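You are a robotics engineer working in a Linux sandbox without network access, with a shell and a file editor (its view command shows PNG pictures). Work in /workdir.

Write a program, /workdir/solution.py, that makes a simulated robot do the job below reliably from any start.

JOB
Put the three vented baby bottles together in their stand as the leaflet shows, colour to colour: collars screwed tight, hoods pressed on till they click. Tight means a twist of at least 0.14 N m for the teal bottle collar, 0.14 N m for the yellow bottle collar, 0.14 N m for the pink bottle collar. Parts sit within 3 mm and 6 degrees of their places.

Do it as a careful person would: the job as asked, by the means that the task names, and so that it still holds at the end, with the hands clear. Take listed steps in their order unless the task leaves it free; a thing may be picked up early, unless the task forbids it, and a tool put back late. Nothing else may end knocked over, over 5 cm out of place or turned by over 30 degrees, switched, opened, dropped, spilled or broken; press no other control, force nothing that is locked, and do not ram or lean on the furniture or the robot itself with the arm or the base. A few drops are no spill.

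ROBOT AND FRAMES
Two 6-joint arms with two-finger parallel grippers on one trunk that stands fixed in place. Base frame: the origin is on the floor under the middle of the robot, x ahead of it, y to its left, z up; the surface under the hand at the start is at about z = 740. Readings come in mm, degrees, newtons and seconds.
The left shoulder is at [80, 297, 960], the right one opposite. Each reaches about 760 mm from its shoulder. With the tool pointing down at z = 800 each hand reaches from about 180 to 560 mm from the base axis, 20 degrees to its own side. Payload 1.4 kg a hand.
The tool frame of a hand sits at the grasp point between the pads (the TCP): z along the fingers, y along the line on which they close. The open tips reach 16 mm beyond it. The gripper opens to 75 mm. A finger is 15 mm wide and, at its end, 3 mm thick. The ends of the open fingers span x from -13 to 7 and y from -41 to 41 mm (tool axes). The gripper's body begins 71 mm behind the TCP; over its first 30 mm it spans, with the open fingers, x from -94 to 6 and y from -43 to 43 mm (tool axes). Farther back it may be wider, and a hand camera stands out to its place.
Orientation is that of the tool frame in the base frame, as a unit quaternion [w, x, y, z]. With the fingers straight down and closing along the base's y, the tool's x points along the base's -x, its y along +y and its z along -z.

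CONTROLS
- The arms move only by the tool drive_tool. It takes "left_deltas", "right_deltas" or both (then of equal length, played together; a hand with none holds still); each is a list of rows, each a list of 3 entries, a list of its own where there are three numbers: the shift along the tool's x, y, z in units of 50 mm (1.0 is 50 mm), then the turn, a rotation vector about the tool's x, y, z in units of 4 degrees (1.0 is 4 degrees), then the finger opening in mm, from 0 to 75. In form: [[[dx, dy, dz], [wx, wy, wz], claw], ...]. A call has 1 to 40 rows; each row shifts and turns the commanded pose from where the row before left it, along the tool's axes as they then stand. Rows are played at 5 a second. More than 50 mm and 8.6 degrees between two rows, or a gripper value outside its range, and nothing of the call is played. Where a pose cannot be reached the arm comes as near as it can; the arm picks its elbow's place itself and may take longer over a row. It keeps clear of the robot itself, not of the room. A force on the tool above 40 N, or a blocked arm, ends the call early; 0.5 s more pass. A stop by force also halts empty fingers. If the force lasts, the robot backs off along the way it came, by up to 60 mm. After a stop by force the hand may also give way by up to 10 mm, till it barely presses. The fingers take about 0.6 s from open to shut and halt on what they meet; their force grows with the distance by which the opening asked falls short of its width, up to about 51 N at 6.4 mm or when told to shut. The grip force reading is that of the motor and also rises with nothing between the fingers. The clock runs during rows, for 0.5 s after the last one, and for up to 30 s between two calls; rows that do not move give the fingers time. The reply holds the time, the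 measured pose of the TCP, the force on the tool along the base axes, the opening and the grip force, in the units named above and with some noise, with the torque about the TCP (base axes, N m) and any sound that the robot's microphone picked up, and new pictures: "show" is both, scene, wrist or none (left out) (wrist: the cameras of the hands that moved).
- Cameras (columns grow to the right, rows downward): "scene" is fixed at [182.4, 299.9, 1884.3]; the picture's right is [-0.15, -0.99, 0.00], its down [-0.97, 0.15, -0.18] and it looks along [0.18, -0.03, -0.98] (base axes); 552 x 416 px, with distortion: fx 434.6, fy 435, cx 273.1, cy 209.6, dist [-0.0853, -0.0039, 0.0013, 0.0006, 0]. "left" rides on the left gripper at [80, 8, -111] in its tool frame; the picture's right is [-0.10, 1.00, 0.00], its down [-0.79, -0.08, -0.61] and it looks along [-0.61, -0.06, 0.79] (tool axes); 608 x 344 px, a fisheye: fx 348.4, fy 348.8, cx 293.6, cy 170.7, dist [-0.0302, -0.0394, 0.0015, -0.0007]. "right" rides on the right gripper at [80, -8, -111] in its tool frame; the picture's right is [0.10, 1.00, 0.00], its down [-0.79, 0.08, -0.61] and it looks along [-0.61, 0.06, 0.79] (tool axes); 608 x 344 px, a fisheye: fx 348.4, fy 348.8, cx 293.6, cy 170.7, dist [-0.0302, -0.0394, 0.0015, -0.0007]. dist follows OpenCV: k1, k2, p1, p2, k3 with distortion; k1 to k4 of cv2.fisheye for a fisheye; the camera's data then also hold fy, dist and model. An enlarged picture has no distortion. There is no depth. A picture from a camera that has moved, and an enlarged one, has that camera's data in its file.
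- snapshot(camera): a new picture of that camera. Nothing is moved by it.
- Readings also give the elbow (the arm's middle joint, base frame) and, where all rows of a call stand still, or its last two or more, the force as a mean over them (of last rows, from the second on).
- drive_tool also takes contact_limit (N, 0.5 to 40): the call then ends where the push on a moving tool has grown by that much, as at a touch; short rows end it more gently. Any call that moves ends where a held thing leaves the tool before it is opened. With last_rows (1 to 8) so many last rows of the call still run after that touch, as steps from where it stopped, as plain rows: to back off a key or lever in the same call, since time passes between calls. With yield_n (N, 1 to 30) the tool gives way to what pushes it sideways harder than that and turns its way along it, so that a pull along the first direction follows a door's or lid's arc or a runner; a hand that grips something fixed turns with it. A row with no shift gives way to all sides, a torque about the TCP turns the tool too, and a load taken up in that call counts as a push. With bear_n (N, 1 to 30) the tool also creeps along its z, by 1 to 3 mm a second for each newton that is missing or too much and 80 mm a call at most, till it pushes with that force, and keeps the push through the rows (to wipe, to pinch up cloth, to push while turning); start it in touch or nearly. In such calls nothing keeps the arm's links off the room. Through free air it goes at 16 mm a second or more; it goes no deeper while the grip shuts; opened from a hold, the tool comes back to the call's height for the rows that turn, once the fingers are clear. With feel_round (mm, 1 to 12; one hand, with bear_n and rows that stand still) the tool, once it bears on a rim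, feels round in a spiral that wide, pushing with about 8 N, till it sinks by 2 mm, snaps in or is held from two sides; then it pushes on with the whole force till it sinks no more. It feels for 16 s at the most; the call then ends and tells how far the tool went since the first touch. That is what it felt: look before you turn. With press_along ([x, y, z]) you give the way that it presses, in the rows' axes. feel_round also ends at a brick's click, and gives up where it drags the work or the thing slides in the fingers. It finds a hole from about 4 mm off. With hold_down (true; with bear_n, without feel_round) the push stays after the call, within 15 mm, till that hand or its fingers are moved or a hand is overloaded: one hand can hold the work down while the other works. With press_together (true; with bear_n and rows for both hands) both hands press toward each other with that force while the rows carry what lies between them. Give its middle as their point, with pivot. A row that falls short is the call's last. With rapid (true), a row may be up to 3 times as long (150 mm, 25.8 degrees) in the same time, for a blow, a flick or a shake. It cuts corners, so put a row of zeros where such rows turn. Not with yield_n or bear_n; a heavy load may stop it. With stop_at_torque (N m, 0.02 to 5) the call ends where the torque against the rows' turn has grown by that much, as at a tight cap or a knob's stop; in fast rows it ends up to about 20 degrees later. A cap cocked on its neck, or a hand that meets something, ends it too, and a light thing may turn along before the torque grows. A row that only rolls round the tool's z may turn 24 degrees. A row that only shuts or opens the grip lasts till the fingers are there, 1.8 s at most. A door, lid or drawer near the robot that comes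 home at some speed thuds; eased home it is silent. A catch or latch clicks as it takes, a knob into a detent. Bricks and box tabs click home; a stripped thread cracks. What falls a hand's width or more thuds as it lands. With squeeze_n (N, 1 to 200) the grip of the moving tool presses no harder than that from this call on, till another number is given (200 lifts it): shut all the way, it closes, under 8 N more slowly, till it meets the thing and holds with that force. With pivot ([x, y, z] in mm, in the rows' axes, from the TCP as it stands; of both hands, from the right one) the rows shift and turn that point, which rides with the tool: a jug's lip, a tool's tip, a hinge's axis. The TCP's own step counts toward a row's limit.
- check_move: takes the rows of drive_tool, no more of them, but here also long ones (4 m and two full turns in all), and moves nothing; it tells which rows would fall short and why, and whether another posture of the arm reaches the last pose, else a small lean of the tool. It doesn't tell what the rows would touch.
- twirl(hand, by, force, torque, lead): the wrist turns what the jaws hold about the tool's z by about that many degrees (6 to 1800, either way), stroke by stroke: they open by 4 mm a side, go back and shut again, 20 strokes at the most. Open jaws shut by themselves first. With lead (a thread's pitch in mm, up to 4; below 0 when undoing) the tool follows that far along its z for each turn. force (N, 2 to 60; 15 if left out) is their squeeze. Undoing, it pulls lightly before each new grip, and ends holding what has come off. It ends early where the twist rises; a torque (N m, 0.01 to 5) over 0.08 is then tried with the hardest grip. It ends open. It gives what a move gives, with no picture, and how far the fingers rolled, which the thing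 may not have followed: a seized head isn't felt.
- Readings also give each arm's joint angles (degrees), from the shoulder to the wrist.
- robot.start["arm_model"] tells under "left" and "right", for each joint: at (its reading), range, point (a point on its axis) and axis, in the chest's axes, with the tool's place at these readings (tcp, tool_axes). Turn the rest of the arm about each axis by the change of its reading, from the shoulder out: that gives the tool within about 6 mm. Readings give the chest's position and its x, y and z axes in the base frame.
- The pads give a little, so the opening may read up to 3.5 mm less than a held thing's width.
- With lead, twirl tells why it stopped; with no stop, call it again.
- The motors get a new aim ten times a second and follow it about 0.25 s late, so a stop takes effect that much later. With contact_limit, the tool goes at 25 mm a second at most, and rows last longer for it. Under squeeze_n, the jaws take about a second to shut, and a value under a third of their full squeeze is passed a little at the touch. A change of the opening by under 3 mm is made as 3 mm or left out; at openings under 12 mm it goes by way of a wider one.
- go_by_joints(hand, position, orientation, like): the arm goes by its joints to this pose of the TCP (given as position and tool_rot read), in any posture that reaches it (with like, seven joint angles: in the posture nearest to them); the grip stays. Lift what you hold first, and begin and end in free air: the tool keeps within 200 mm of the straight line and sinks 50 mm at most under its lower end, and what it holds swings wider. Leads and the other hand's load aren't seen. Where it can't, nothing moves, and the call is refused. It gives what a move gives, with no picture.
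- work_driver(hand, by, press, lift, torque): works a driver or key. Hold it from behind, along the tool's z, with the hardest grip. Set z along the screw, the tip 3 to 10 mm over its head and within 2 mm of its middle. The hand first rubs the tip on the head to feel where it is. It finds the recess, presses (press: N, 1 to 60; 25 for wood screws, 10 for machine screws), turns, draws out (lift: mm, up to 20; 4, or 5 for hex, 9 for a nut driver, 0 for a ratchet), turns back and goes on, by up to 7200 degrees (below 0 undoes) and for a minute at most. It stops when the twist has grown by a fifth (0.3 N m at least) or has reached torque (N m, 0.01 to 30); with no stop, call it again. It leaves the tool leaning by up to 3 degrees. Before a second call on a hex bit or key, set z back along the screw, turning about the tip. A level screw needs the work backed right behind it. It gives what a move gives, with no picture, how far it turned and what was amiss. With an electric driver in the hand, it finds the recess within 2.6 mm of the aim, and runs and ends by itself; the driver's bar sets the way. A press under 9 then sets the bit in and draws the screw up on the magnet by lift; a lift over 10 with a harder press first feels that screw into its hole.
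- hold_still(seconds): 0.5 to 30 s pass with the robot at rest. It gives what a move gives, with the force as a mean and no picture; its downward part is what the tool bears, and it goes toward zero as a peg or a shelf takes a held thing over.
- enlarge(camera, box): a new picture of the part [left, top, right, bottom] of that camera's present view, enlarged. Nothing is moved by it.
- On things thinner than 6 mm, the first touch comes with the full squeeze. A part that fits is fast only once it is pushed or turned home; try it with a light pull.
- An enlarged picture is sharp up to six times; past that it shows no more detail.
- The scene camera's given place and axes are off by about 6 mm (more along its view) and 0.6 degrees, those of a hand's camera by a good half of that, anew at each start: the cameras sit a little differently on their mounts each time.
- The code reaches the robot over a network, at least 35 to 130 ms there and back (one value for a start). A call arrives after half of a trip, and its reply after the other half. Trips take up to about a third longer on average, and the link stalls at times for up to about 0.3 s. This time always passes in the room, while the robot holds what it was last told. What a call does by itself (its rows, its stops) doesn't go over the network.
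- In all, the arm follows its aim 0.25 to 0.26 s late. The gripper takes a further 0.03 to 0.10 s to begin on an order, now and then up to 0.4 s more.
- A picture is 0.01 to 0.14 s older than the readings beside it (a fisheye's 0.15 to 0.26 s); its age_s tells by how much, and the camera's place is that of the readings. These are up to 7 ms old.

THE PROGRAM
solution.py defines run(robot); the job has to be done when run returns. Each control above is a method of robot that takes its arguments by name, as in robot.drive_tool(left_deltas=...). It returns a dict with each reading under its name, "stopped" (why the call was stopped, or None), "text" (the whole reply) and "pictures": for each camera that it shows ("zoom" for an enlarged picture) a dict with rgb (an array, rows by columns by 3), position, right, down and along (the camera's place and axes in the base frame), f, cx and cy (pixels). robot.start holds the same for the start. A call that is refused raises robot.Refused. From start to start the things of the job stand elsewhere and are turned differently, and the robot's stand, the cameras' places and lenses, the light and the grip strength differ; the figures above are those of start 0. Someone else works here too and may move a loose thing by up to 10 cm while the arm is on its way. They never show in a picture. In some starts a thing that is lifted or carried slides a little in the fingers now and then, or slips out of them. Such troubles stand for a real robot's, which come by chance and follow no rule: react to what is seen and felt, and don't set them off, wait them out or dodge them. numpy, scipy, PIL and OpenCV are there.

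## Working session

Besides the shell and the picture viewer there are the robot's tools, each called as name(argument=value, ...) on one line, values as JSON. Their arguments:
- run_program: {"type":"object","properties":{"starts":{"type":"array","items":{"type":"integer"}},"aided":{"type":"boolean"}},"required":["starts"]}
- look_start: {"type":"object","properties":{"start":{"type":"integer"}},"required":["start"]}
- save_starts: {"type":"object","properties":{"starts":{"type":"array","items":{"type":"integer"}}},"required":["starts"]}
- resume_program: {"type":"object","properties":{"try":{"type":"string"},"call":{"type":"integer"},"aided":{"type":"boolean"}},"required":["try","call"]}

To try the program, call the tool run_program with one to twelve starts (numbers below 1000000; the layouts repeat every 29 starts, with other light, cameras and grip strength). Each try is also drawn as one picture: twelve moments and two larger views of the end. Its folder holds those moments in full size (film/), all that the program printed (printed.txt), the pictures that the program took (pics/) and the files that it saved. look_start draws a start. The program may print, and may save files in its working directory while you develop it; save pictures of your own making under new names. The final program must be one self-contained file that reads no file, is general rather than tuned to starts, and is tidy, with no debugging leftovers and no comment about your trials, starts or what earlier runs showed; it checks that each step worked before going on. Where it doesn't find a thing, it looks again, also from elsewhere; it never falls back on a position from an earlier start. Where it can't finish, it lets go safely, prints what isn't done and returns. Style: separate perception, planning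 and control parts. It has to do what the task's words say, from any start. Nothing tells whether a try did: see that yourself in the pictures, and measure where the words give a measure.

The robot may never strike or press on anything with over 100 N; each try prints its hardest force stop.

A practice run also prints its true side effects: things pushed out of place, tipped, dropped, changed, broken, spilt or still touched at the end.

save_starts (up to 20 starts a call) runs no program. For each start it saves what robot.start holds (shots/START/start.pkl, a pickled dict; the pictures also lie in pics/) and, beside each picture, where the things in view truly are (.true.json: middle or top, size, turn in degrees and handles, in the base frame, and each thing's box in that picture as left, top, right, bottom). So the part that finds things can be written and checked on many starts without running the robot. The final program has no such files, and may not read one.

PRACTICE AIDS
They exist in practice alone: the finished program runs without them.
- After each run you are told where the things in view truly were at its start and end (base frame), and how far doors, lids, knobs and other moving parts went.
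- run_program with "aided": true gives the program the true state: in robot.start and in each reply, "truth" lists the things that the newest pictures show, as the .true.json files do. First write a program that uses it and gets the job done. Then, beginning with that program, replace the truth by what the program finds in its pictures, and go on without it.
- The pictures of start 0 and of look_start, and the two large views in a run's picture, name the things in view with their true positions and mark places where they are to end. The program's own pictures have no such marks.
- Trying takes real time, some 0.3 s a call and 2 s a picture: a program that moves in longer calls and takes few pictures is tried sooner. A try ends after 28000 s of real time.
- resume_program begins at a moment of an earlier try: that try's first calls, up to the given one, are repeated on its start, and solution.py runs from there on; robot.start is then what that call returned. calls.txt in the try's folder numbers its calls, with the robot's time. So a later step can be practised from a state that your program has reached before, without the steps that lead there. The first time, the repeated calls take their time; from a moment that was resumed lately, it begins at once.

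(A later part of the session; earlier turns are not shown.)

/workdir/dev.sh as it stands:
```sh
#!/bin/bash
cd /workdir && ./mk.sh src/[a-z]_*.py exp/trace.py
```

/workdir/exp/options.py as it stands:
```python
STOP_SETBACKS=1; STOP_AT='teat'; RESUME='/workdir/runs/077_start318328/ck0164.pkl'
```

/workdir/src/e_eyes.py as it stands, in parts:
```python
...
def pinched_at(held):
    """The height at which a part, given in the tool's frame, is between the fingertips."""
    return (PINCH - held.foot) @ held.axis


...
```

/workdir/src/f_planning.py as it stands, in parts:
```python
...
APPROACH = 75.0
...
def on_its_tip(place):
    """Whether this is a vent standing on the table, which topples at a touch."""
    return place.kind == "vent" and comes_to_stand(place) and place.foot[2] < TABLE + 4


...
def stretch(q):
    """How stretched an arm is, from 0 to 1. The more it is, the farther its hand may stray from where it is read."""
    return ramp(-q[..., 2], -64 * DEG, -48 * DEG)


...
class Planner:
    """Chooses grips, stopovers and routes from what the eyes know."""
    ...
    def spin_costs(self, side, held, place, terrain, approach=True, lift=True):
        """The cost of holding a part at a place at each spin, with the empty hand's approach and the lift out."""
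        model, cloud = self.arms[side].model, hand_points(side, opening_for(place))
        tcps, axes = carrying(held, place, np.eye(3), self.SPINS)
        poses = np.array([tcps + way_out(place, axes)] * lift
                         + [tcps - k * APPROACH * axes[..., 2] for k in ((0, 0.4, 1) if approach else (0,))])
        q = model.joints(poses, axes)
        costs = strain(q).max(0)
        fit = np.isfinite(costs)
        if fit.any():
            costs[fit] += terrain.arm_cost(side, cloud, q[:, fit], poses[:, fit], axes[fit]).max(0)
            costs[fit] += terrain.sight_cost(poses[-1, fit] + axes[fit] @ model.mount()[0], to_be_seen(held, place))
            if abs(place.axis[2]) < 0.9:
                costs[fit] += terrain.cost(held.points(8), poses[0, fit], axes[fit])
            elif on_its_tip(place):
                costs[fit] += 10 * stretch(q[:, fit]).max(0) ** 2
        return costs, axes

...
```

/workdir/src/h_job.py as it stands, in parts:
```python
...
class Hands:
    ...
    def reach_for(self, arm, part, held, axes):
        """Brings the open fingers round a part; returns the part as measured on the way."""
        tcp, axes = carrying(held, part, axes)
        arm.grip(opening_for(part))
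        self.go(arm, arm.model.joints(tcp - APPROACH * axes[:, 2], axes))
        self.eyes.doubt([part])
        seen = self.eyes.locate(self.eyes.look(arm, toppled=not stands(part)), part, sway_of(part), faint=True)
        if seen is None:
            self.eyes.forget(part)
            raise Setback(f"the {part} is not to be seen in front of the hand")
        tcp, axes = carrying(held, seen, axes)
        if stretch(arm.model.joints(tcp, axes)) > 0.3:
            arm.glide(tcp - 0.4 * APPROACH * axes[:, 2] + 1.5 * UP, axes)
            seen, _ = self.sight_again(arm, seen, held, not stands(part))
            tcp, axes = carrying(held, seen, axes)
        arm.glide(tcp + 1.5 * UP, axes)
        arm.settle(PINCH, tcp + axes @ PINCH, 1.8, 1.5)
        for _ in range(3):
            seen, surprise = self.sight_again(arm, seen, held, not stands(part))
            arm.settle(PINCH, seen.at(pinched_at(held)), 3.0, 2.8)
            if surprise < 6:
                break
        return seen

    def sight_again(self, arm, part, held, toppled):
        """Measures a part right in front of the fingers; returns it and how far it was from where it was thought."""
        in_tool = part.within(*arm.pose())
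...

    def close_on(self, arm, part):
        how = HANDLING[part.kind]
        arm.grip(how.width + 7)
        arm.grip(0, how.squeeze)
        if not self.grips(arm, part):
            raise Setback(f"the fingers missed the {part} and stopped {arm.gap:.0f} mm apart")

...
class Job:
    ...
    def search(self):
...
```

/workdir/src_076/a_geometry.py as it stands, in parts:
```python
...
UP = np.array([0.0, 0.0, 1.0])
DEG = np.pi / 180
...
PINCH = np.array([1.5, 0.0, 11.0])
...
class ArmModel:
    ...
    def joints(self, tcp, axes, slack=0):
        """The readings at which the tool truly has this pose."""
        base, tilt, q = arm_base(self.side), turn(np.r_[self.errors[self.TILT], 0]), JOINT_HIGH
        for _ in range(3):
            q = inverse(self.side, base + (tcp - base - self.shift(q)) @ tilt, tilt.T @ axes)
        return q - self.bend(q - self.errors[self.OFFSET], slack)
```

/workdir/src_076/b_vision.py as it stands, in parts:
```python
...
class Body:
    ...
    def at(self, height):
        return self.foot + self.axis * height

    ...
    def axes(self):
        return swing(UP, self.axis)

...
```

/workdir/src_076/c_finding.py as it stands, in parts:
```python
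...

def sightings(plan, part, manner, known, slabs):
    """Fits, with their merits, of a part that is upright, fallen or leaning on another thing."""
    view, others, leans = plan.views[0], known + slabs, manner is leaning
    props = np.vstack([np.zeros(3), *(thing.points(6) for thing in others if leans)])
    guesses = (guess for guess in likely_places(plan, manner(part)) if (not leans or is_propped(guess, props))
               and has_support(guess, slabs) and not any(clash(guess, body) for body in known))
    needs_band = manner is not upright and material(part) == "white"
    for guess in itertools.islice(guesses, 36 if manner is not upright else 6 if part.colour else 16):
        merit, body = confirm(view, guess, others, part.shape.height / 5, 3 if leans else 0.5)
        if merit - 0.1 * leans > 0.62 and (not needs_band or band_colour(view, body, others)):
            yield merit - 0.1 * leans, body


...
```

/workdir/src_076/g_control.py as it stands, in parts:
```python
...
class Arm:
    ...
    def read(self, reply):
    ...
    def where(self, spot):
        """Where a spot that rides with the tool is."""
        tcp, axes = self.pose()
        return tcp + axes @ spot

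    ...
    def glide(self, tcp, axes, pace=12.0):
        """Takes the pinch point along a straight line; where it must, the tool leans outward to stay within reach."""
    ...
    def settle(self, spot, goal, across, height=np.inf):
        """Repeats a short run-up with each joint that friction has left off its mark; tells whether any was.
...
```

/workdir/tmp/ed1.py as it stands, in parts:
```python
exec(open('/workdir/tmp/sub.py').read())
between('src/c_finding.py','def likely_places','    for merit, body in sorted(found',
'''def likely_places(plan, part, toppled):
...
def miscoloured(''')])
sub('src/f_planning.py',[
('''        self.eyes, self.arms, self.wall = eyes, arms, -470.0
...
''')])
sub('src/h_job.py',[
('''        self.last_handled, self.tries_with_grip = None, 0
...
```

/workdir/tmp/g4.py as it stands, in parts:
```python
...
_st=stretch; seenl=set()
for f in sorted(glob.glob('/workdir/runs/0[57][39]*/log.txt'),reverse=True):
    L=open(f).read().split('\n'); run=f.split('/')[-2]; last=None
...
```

View /workdir/tmp/m.png

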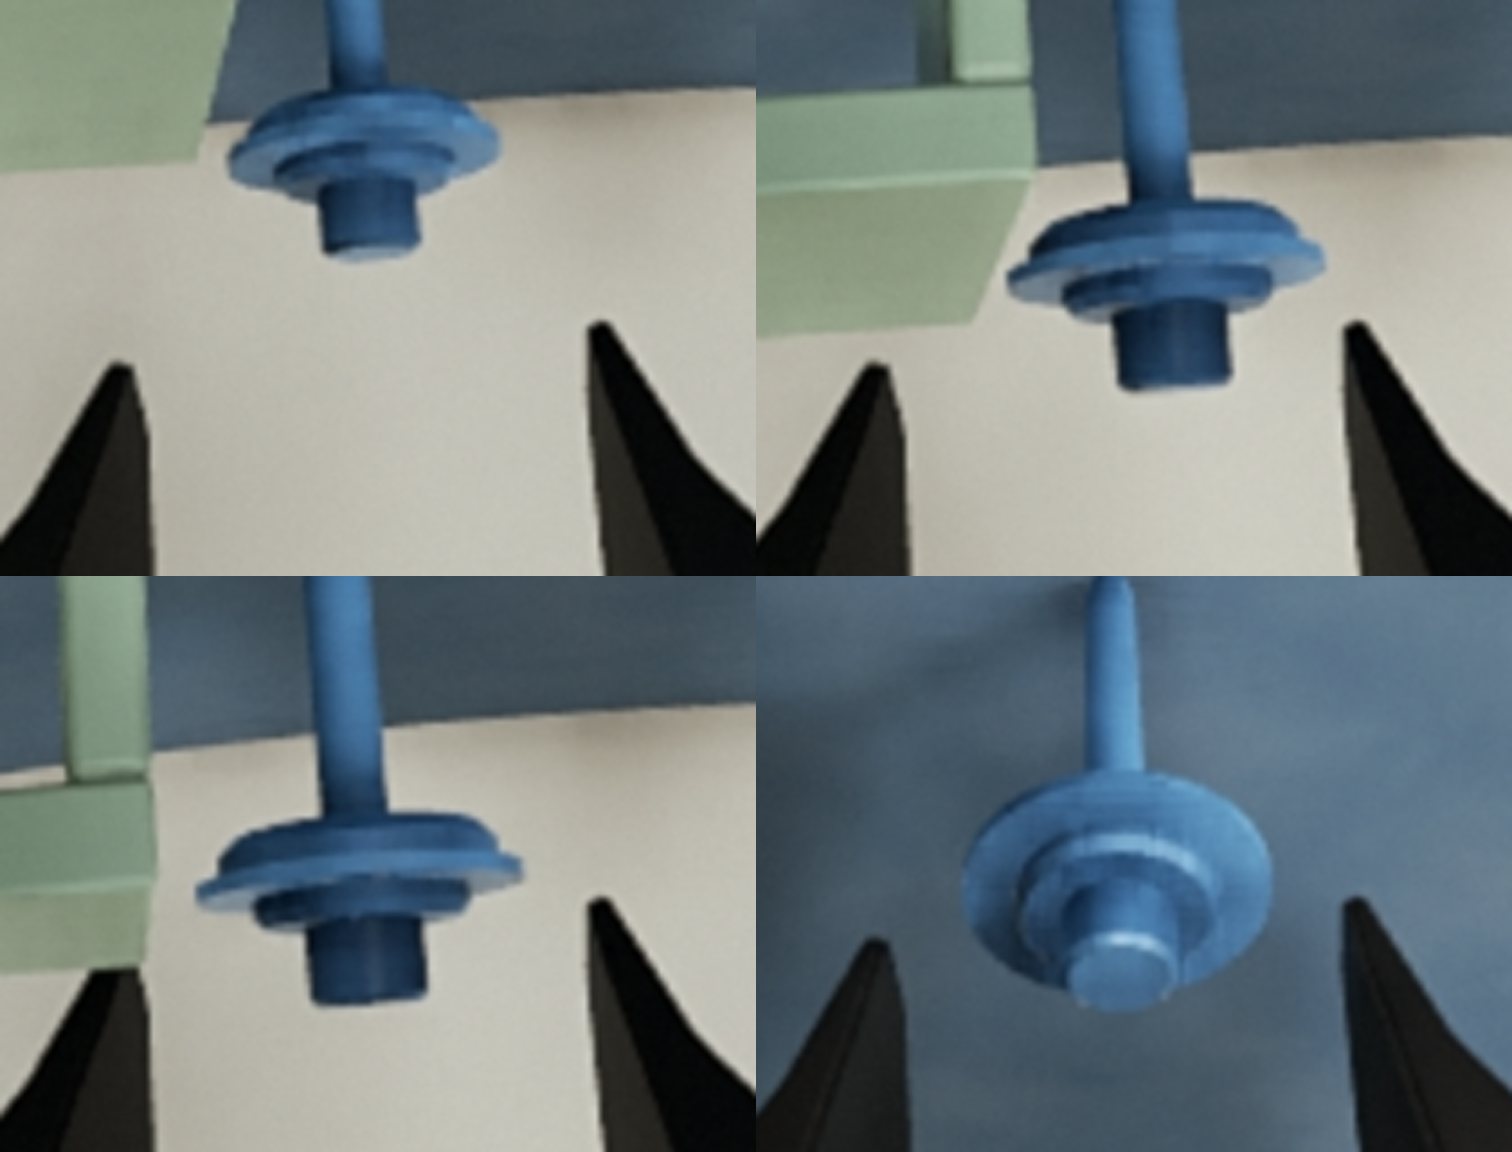

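```bash
cd /workdir && cat > tmp/g5.py <<'EOF'
import re,glob,collections
res=collections.defaultdict(list)
for f in sorted(glob.glob('runs/0[4-8]*/log.txt')):
    T=open(f).read()
    for blk in T.split('== advance'):
        m=re.search(r'PICK Move\(\d+ \w+ vent@\[(.*?)\]( ax\[.*?\])? lean(-?\d+)',blk)
        if m and 'reloc' in blk:
            res[int(m[3])].append((f.split('/')[1],'lying' if m[2] else 'up',re.findall(r'lowered (\w)',blk),re.findall(r'Trying again: (.*)',blk)))
for k in sorted(res):
    r=res[k]; print(k,len(r),'first-go',sum(x[2]==['T'] and not x[3] for x in r),[x for x in r if x[2]!=['T'] or x[3]] if k>=40 else sum(bool(x[3]) for x in r))
EOF
python3 tmp/g5.py
```

```text
-30 1 first-go 0 0
8 5 first-go 5 0
15 27 first-go 27 0
22 51 first-go 46 4
28 20 first-go 19 1
34 21 first-go 20 1
40 22 first-go 21 [('066_start1199', 'lying', [], ['the fingers missed the vent and stopped 0 mm apart.'])]
45 7 first-go 6 [('058_start830', 'up', [], ['the fingers missed the vent and stopped 23 mm apart.'])]
49 7 first-go 4 [('073_start215059', 'up', ['F', 'F', 'T'], []), ('077_start318328', 'up', [], ['the fingers missed the vent and stopped 0 mm apart.']), ('078_start318328', 'up', [], ['the fingers missed the vent and stopped 0 mm apart.'])]
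52 4 first-go 1 [('064_start1199', 'lying', ['F', 'F', 'F'], ["the vent doesn't sit right."]), ('066_start1199', 'lying', ['F', 'F', 'F'], ["the vent doesn't sit right."]), ('080_start318328', 'up', [], ['the fingers missed the vent and stopped 0 mm apart.'])]
55 2 first-go 2 []
97 2 first-go 0 [('045_start237', 'lying', [], []), ('058_start668', 'lying', [], [])]
120 2 first-go 0 [('047_start474', 'lying', [], []), ('064_start1199', 'lying', [], [])]
```

```bash
cd /workdir && python3 - <<'EOF'
p='src/h_job.py'; s=open(p).read()
s=s.replace('''            if surprise < 6:
                break
        return seen
''','''            if surprise < 6:
                break
        if on_its_tip(part):
            self.level_with(arm, seen.at(pinched_at(held)))
        return seen
''')
s=s.replace('''    def close_on(self, arm, part):''','''    def level_with(self, arm, knob):
        """A vent's knob is short: the fingers may close on it only when they are at its very height."""
        for _ in range(3):
            if abs((knob - arm.where(PINCH))[2]) > 1.7:
                arm.settle(PINCH, knob, 1.1, 1.0)

    def close_on(self, arm, part):''')
open(p,'w').write(s)
EOF
./dev.sh
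```

```text
built 2642
```

resume_program(try="077_start318328", call=164, aided=true)

```text
start 318328: the program ran to its end; ended at 402 s after 40 calls; force stops 0; side effects: none; picture: runs/081_start318328/film.png
truly, at the start (base frame, mm): bottle stand middle [421.0, 103.0, 756.0], turned -5.0 degrees; teal vented bottle middle [476.0, 573.0, 794.0], turned -157.0 degrees; vent tube middle [733.0, 425.0, 783.0], turned 113.0 degrees; latex teat middle [423.0, -29.0, 760.0], turned -16.0 degrees; yellow vented bottle middle [386.0, 232.0, 794.0], turned -164.0 degrees; vent tube middle [481.0, 224.0, 783.0], turned 50.0 degrees; latex teat middle [297.0, -119.0, 760.0], turned 69.0 degrees; pink vented bottle middle [477.0, 336.0, 794.0], turned -109.0 degrees; vent tube middle [441.0, 497.0, 783.0], turned 78.0 degrees; latex teat middle [375.0, -98.0, 760.0], turned 26.0 degrees; teal bottle collar middle [598.0, -196.0, 750.0], turned 80.0 degrees; teal teat hood middle [685.0, -298.0, 762.0], turned -87.0 degrees; yellow bottle collar middle [576.0, -121.0, 750.0], turned -13.0 degrees; yellow teat hood middle [590.0, -347.0, 762.0], turned 144.0 degrees; pink bottle collar middle [422.0, -322.0, 750.0], turned -51.0 degrees; pink teat hood middle [438.0, -190.0, 762.0], turned 84.0 degrees
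truly, at the end (base frame, mm): bottle stand middle [421.0, 103.0, 756.0], turned -5.0 degrees; teal vented bottle middle [340.0, 111.0, 802.0], turned 163.0 degrees; vent tube middle [340.0, 111.0, 827.0], turned 57.0 degrees; latex teat middle [423.0, -29.0, 760.0], turned -16.0 degrees; yellow vented bottle middle [422.0, 103.0, 802.0], turned -154.0 degrees; vent tube middle [502.0, 96.0, 827.0], turned 34.0 degrees; latex teat middle [297.0, -119.0, 760.0], turned 69.0 degrees; pink vented bottle middle [501.0, 96.0, 802.0], turned -136.0 degrees; vent tube middle [422.0, 103.0, 827.0], turned 25.0 degrees; latex teat middle [375.0, -98.0, 760.0], turned 26.0 degrees; teal bottle collar middle [598.0, -196.0, 750.0], turned 80.0 degrees; teal teat hood middle [685.0, -298.0, 762.0], turned -87.0 degrees; yellow bottle collar middle [576.0, -121.0, 750.0], turned -13.0 degrees; yellow teat hood middle [590.0, -347.0, 762.0], turned 144.0 degrees; pink bottle collar middle [422.0, -322.0, 750.0], turned -51.0 degrees; pink teat hood middle [438.0, -190.0, 762.0], turned 84.0 degrees
Not done: teal teat, yellow teat, pink teat, teal collar, yellow collar, pink collar, teal hood, yellow hood, pink hood.
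```

```bash
cd /workdir && cat runs/081_start318328/log.txt; cat >> exp/options.py <<'EOF'
LEANS=np.array([59.])*DEG; Planner.DIRECT=40
EOF
```

```text
#164 0s  == advance vent cpu 0
#164 0s  PICK Move(16 left vent@[723.  423.9 740. ] lean52 )
#171 332s   reloc vent q0.92 n139 ray/side/up [2.2 2.5 0.3] elbow 66 
#174 339s     fine [-0.1  3.  -1.1] q [12.  63.  53.5  7.2  7.8  8.7] F [-4.1 -0.1  1.2] M [ 0. -0. -0.]
#175 342s     fine [ 0.3 -6.9 -0.6] q [12.  63.9 53.3  7.3  7.8  8.7] F [-1.2  0.2  0.5] M [-0.  0.  0.]
#176 344s     fine [ 0.3  4.6 -0.9] q [12.  62.9 53.4  7.3  7.8  8.7] F [-1.9 -0.6  0.2] M [ 0.  0. -0.]
#177 347s     fine [-0.2  1.6 -0.9] q [12.  63.2 53.4  7.3  7.8  8.7] F [-2.3 -0.6  0.7] M [0. 0. 0.]
#178 350s     fine [ 0.1 -2.7 -0.4] q [12.  63.6 53.3  7.3  7.8  8.7] F [-4.8 -1.1 -0.6] M [ 0. -0.  0.]
#179 353s     fine [0.  2.1 0.1] q [12.  63.2 53.2  7.3  7.8  8.7] F [-7.7 -2.3  0.4] M [ 0. -0. -0.]
#180 355s   settle x8 step mm [ 0.1 -0.9  4.5]
#181 355s   reloc vent q0.87 n175 ray/side/up [6.3 7.6 0.5] elbow 52 
#182 358s   settle x1 step mm [-0.1 -0.9 -2.5]
#183 358s   reloc vent q0.87 n187 ray/side/up [ 1.7 -0.3  0.3] elbow 52 
#184 361s   settle x1 step mm [-1.3  0.7 -0.1]
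#186 366s   gap 12.9 crept [ 0.2 -0.4  0.3]
#187 368s  INSERT left teal well@[334.  108.1 739.9]
#189 373s   held q [58 60 57 49 59] d [-0.7 -0.8 -0.9] ang 0.9 
#191 378s   sight vent lean 53 est [ 2.7  1.2 89.1] tilt [-0.8 -0.7] ERR [ 3.3  0.2 -0.4] truetilt 1 q86
#193 382s   sight vent lean 53 est [ 0.5  0.9 13.6] tilt [-0.4 -0.3] ERR [2.3 0.  0.1] truetilt 0 q83
#195 388s     fine [-0.4 13.1  0. ] q [-27.2 -14.4 150.7 -11.1  20.7  19.6] F [-0.7 -0.9 -1. ] M [-0. -1.  0.]
#195 388s   settle x2 step mm [-0.4 13.1  0. ]
#196 388s   sight vent lean 53 est [ 2.7  2.5 15.6] tilt [-1.  -0.8] ERR [ 2.5 -0.2  0.1] truetilt 1 q84
#198 393s     fine [-0.8 12.7  0.9] q [-27.5 -14.4 150.6 -11.2  20.7  19.6] F [ 0.1  0.  -0.4] M [ 0. -0.  0.]
#199 395s     fine [-0.1 12.8  0.4] q [-27.6 -14.4 150.6 -11.1  20.7  19.5] F [ 0.5  0.3 -1. ] M [-0. -1.  0.]
#199 395s   settle x3 step mm [-0.1 12.8  0.4]
#201 398s   sight vent lean 51 est [ 1.2 -0.2 -0.1] tilt [-0.2  0.4] ERR [ 2.6 -0.1 -0.6] truetilt 2 q79
#201 398s   lowered True F [-2.6  1.2  0.1]
#204 402s   onseat vent q0.84 n78 d [-0.7  1.   0.4] ax [-0.3  0.4] 
#204 402s   truth: bottle [340 111 802] t0 z748.0 | tube [340 111 827] t0 z784.0
#204 402s  == advance teat cpu 7
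#204 402s  >>> Not done: teal teat, yellow teat, pink teat, teal collar, yellow collar, pink collar, teal hood, yellow hood, pink hood.
```

resume_program(try="077_start318328", call=164, aided=true)

```text
start 318328: the program ran to its end; ended at 393 s after 34 calls; force stops 0; side effects: none; picture: runs/082_start318328/film.png
truly, at the start (base frame, mm): bottle stand middle [421.0, 103.0, 756.0], turned -5.0 degrees; teal vented bottle middle [476.0, 573.0, 794.0], turned -157.0 degrees; vent tube middle [733.0, 425.0, 783.0], turned 113.0 degrees; latex teat middle [423.0, -29.0, 760.0], turned -16.0 degrees; yellow vented bottle middle [386.0, 232.0, 794.0], turned -164.0 degrees; vent tube middle [481.0, 224.0, 783.0], turned 50.0 degrees; latex teat middle [297.0, -119.0, 760.0], turned 69.0 degrees; pink vented bottle middle [477.0, 336.0, 794.0], turned -109.0 degrees; vent tube middle [441.0, 497.0, 783.0], turned 78.0 degrees; latex teat middle [375.0, -98.0, 760.0], turned 26.0 degrees; teal bottle collar middle [598.0, -196.0, 750.0], turned 80.0 degrees; teal teat hood middle [685.0, -298.0, 762.0], turned -87.0 degrees; yellow bottle collar middle [576.0, -121.0, 750.0], turned -13.0 degrees; yellow teat hood middle [590.0, -347.0, 762.0], turned 144.0 degrees; pink bottle collar middle [422.0, -322.0, 750.0], turned -51.0 degrees; pink teat hood middle [438.0, -190.0, 762.0], turned 84.0 degrees
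truly, at the end (base frame, mm): bottle stand middle [421.0, 103.0, 756.0], turned -5.0 degrees; teal vented bottle middle [341.0, 110.0, 802.0], turned 163.0 degrees; vent tube middle [340.0, 111.0, 827.0], turned 51.0 degrees; latex teat middle [423.0, -29.0, 760.0], turned -16.0 degrees; yellow vented bottle middle [422.0, 103.0, 802.0], turned -154.0 degrees; vent tube middle [502.0, 96.0, 827.0], turned 34.0 degrees; latex teat middle [297.0, -119.0, 760.0], turned 69.0 degrees; pink vented bottle middle [501.0, 96.0, 802.0], turned -136.0 degrees; vent tube middle [422.0, 103.0, 827.0], turned 25.0 degrees; latex teat middle [375.0, -98.0, 760.0], turned 26.0 degrees; teal bottle collar middle [598.0, -196.0, 750.0], turned 80.0 degrees; teal teat hood middle [685.0, -298.0, 762.0], turned -87.0 degrees; yellow bottle collar middle [576.0, -121.0, 750.0], turned -13.0 degrees; yellow teat hood middle [590.0, -347.0, 762.0], turned 144.0 degrees; pink bottle collar middle [422.0, -322.0, 750.0], turned -51.0 degrees; pink teat hood middle [438.0, -190.0, 762.0], turned 84.0 degrees
Not done: teal teat, yellow teat, pink teat, teal collar, yellow collar, pink collar, teal hood, yellow hood, pink hood.
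```

```bash
cd /workdir && cat runs/082_start318328/log.txt; cp old/final_076.py solution.py
```

```text
#164 0s  == advance vent cpu 0
#164 0s  PICK Move(21 left vent@[723.  423.9 740. ] lean59 )
#169 329s   locate vent q0.93 n105 d [ 3.6 -0.8 -1. ] 
#171 335s   settle x1 step mm [-0.5 -0.1 -0.7]
#172 335s   reloc vent q0.89 n230 ray/side/up [ 1.8  4.9 -0.1] elbow 65 
#174 341s     fine [-0.3  0.4  1.4] q [13.8 60.4 64.9 -8.9 15.1 11.5] F [-3.6 -0.5  0. ] M [-0.  0. -0.]
#174 341s   settle x2 step mm [-0.3  0.4  1.4]
#176 346s   gap 12.9 crept [-0.1  0.3 -0.1]
#177 348s  INSERT left teal well@[333.8 107.9 739.9]
#181 359s   sight vent lean 60 est [ 0.7  2.4 88.5] tilt [ 0.1 -0.6] ERR [1.9 0.1 0. ] truetilt 1 q89
#183 363s   sight vent lean 60 est [-1.3 -0.2 14.3] tilt [-0.1  0. ] ERR [ 1.   0.1 -0.2] truetilt 0 q88
#185 368s     fine [-0.9 16.1 -1.3] q [-20.  -11.3 152.3 -16.3  38.5  30.3] F [-1.  -0.5 -2. ] M [-0. -0.  0.]
#186 371s     fine [ 0.7 15.6  1.1] q [-20.3 -11.2 152.3 -16.8  38.4  30.2] F [-0.4  0.9  0.7] M [-0. -0.  0.]
#187 373s     fine [ 0.9 15.9 -0.7] q [-20.3 -11.2 152.3 -16.4  38.5  30.2] F [-0.5  0.8  0.9] M [-0. -0.  0.]
#188 376s     fine [ 0.5 16.3  1.6] q [-20.2 -11.3 152.3 -17.   38.5  30.2] F [-0.2 -0.1  0.8] M [ 0. -0.  0.]
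#189 378s     fine [ 0.3 16.3  1.6] q [-20.2 -11.3 152.2 -16.9  38.5  30.2] F [-0.2 -0.3 -1.1] M [ 0. -0. -0.]
#190 380s     fine [ 0.3 16.4 -1.6] q [-20.2 -11.3 152.2 -16.1  38.5  30.2] F [ 0.6  0.1 -0.4] M [-0. -0. -0.]
#191 383s   settle x8 step mm [-0.1 16.5 -0.7]
#192 383s   sight vent lean 60 est [ 3.5  2.  18.2] tilt [-1.  -1.2] ERR [ 1.1  0.3 -0.3] truetilt 2 q90
#193 386s   settle x1 step mm [ 0.4 16.  -0.1]
#195 388s   sight vent lean 61 est [-0.2 -0.7  0.4] tilt [1.5 1.4] ERR [ 0.8  0.3 -0.1] truetilt 2 q82
#195 388s   lowered True F [-2.4  0.8  1.3]
#198 392s   onseat vent q0.97 n74 d [-0.7  0.4  0. ] ax [-0.7  0.3] 
#198 392s   truth: bottle [341 110 802] t0 z748.0 | tube [340 111 827] t0 z784.0
#198 392s  == advance teat cpu 6
#198 392s  >>> Not done: teal teat, yellow teat, pink teat, teal collar, yellow collar, pink collar, teal hood, yellow hood, pink hood.
```

```bash
cd /workdir && python3 - <<'EOF'
p='src/h_job.py'; s=open(p).read()
s=s.replace('''        if stretch(arm.model.joints(tcp, axes)) > 0.3:
            arm.glide(tcp - 0.4 * APPROACH * axes[:, 2] + 1.5 * UP, axes)
''','''        may_stray = stretch(arm.model.joints(tcp, axes)) > (0 if on_its_tip(part) else 0.5)
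        for short in (32, 12) if may_stray else ():
            arm.glide(tcp - short * axes[:, 2] + 1.5 * UP, axes)
''')
open(p,'w').write(s)
p='src/f_planning.py'; s=open(p).read()
s=s.replace('10 * stretch(q[:, fit])','20 * stretch(q[:, fit])'); open(p,'w').write(s)
p='src/c_finding.py'; s=open(p).read()
s=s.replace('sightings(plan,','fits_of(plan,'); open(p,'w').write(s)
EOF
sed -i "s#runs/0\[57\]\[39\]\*/log.txt#runs/0[457][379]*/log.txt#" tmp/g4.py; timeout 100 python3 tmp/g4.py
echo "STOP_SETBACKS=1; STOP_AT='teat'; RESUME='/workdir/runs/077_start318328/ck0164.pkl'" > exp/options.py && ./dev.sh
```

```text
077_start318328 layout 24 [723.  423.9 740. ] 1.0 ['cost 11 lean 49 elbow 49 ', 'cost 17 lean 55 elbow 62 ']
073_start215059 layout 24 [725.1 429.8 739.9] 1.0 ['cost 11 lean 49 elbow 46 ', 'cost 17 lean 55 elbow 61 ']
059_start924 layout 25 [642.9 511.8 740.1] 1.0 ['cost 9 lean 40 elbow 49 ', 'cost 12 lean 45 elbow 62 ']
059_start891 layout 21 [703.6 507.6 740.1] 1.0 ['cost 14 lean 49 elbow 40 ', 'cost 25 lean 55 elbow 56 ']
059_start1082 layout 9 [656.2 425.3 740. ] 1.0 ['cost 2 lean 34 elbow 53 ', 'cost 2 lean 40 elbow 68 ']
059_start1082 layout 9 [656.3 425.4 739.9] 1.0 ['cost 1 lean 34 elbow 53 ', 'cost 2 lean 40 elbow 68 ']
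059_start1052 layout 8 [632.6 483.3 740.1] 1.0 ['cost 4 lean 40 elbow 56 ', 'cost 7 lean 45 elbow 62 ']
053_start25 layout 25 [649.4 500.  740.1] 1.0 ['cost 10 lean 40 elbow 48 ', 'cost 13 lean 45 elbow 60 ']
053_start24 layout 24 [729.7 433.7 740. ] 1.0 ['cost 13 lean 49 elbow 40 ', 'cost 19 lean 55 elbow 59 ']
053_start21 layout 21 [706.6 505.6 740. ] 1.0 ['cost 17 lean 49 elbow 39 ', 'cost 25 lean 55 elbow 56 ']
053_start20 layout 20 [610.6 276.6 739.9] 1.0 ['cost 1 lean 28 elbow 59 ', 'cost 1 lean 34 elbow 67 ']
047_start568 layout 17 [653.  564.9 740. ] 1.0 ['cost 9 lean 45 elbow 51 ', 'cost 15 lean 49 elbow 60 ']
047_start506 layout 13 [541.1 547.9 740.1] 1.0 ['cost 0 lean 22 elbow 55 ', 'cost 0 lean 28 elbow 70 ']
047_start474 layout 10 [602.2 149.6 739.9] 1.0 ['cost 1 lean 28 elbow 58 ', 'cost 1 lean 34 elbow 69 ']
047_start474 layout 10 [596.9 297.7 740.2] 1.0 ['cost 9 lean 34 elbow 55 ', 'cost 9 lean 40 elbow 70 ']
047_start435 layout 0 [630.1 648.  740.1] 1.0 ['cost 16 lean 49 elbow 45 ', 'cost 22 lean 55 elbow 59 ']
047_start269 layout 8 [638.7 471.2 740.1] 1.0 ['cost 2 lean 40 elbow 56 ', 'cost 7 lean 45 elbow 62 ']
built 2643
```

resume_program(try="077_start318328", call=164)

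```text
start 318328: the program ran to its end; ended at 383 s after 33 calls; force stops 0; side effects: none; picture: runs/083_start318328/film.png
truly, at the start (base frame, mm): bottle stand middle [421.0, 103.0, 756.0], turned -5.0 degrees; teal vented bottle middle [476.0, 573.0, 794.0], turned -157.0 degrees; vent tube middle [733.0, 425.0, 783.0], turned 113.0 degrees; latex teat middle [423.0, -29.0, 760.0], turned -16.0 degrees; yellow vented bottle middle [386.0, 232.0, 794.0], turned -164.0 degrees; vent tube middle [481.0, 224.0, 783.0], turned 50.0 degrees; latex teat middle [297.0, -119.0, 760.0], turned 69.0 degrees; pink vented bottle middle [477.0, 336.0, 794.0], turned -109.0 degrees; vent tube middle [441.0, 497.0, 783.0], turned 78.0 degrees; latex teat middle [375.0, -98.0, 760.0], turned 26.0 degrees; teal bottle collar middle [598.0, -196.0, 750.0], turned 80.0 degrees; teal teat hood middle [685.0, -298.0, 762.0], turned -87.0 degrees; yellow bottle collar middle [576.0, -121.0, 750.0], turned -13.0 degrees; yellow teat hood middle [590.0, -347.0, 762.0], turned 144.0 degrees; pink bottle collar middle [422.0, -322.0, 750.0], turned -51.0 degrees; pink teat hood middle [438.0, -190.0, 762.0], turned 84.0 degrees
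truly, at the end (base frame, mm): bottle stand middle [421.0, 103.0, 756.0], turned -5.0 degrees; teal vented bottle middle [341.0, 110.0, 802.0], turned 163.0 degrees; vent tube middle [341.0, 111.0, 827.0], turned 54.0 degrees; latex teat middle [423.0, -29.0, 760.0], turned -16.0 degrees; yellow vented bottle middle [422.0, 103.0, 802.0], turned -154.0 degrees; vent tube middle [502.0, 96.0, 827.0], turned 34.0 degrees; latex teat middle [297.0, -119.0, 760.0], turned 69.0 degrees; pink vented bottle middle [501.0, 96.0, 802.0], turned -136.0 degrees; vent tube middle [422.0, 103.0, 827.0], turned 25.0 degrees; latex teat middle [375.0, -98.0, 760.0], turned 26.0 degrees; teal bottle collar middle [598.0, -196.0, 750.0], turned 80.0 degrees; teal teat hood middle [685.0, -298.0, 762.0], turned -87.0 degrees; yellow bottle collar middle [576.0, -121.0, 750.0], turned -13.0 degrees; yellow teat hood middle [590.0, -347.0, 762.0], turned 144.0 degrees; pink bottle collar middle [422.0, -322.0, 750.0], turned -51.0 degrees; pink teat hood middle [438.0, -190.0, 762.0], turned 84.0 degrees
Not done: teal teat, yellow teat, pink teat, teal collar, yellow collar, pink collar, teal hood, yellow hood, pink hood.
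```

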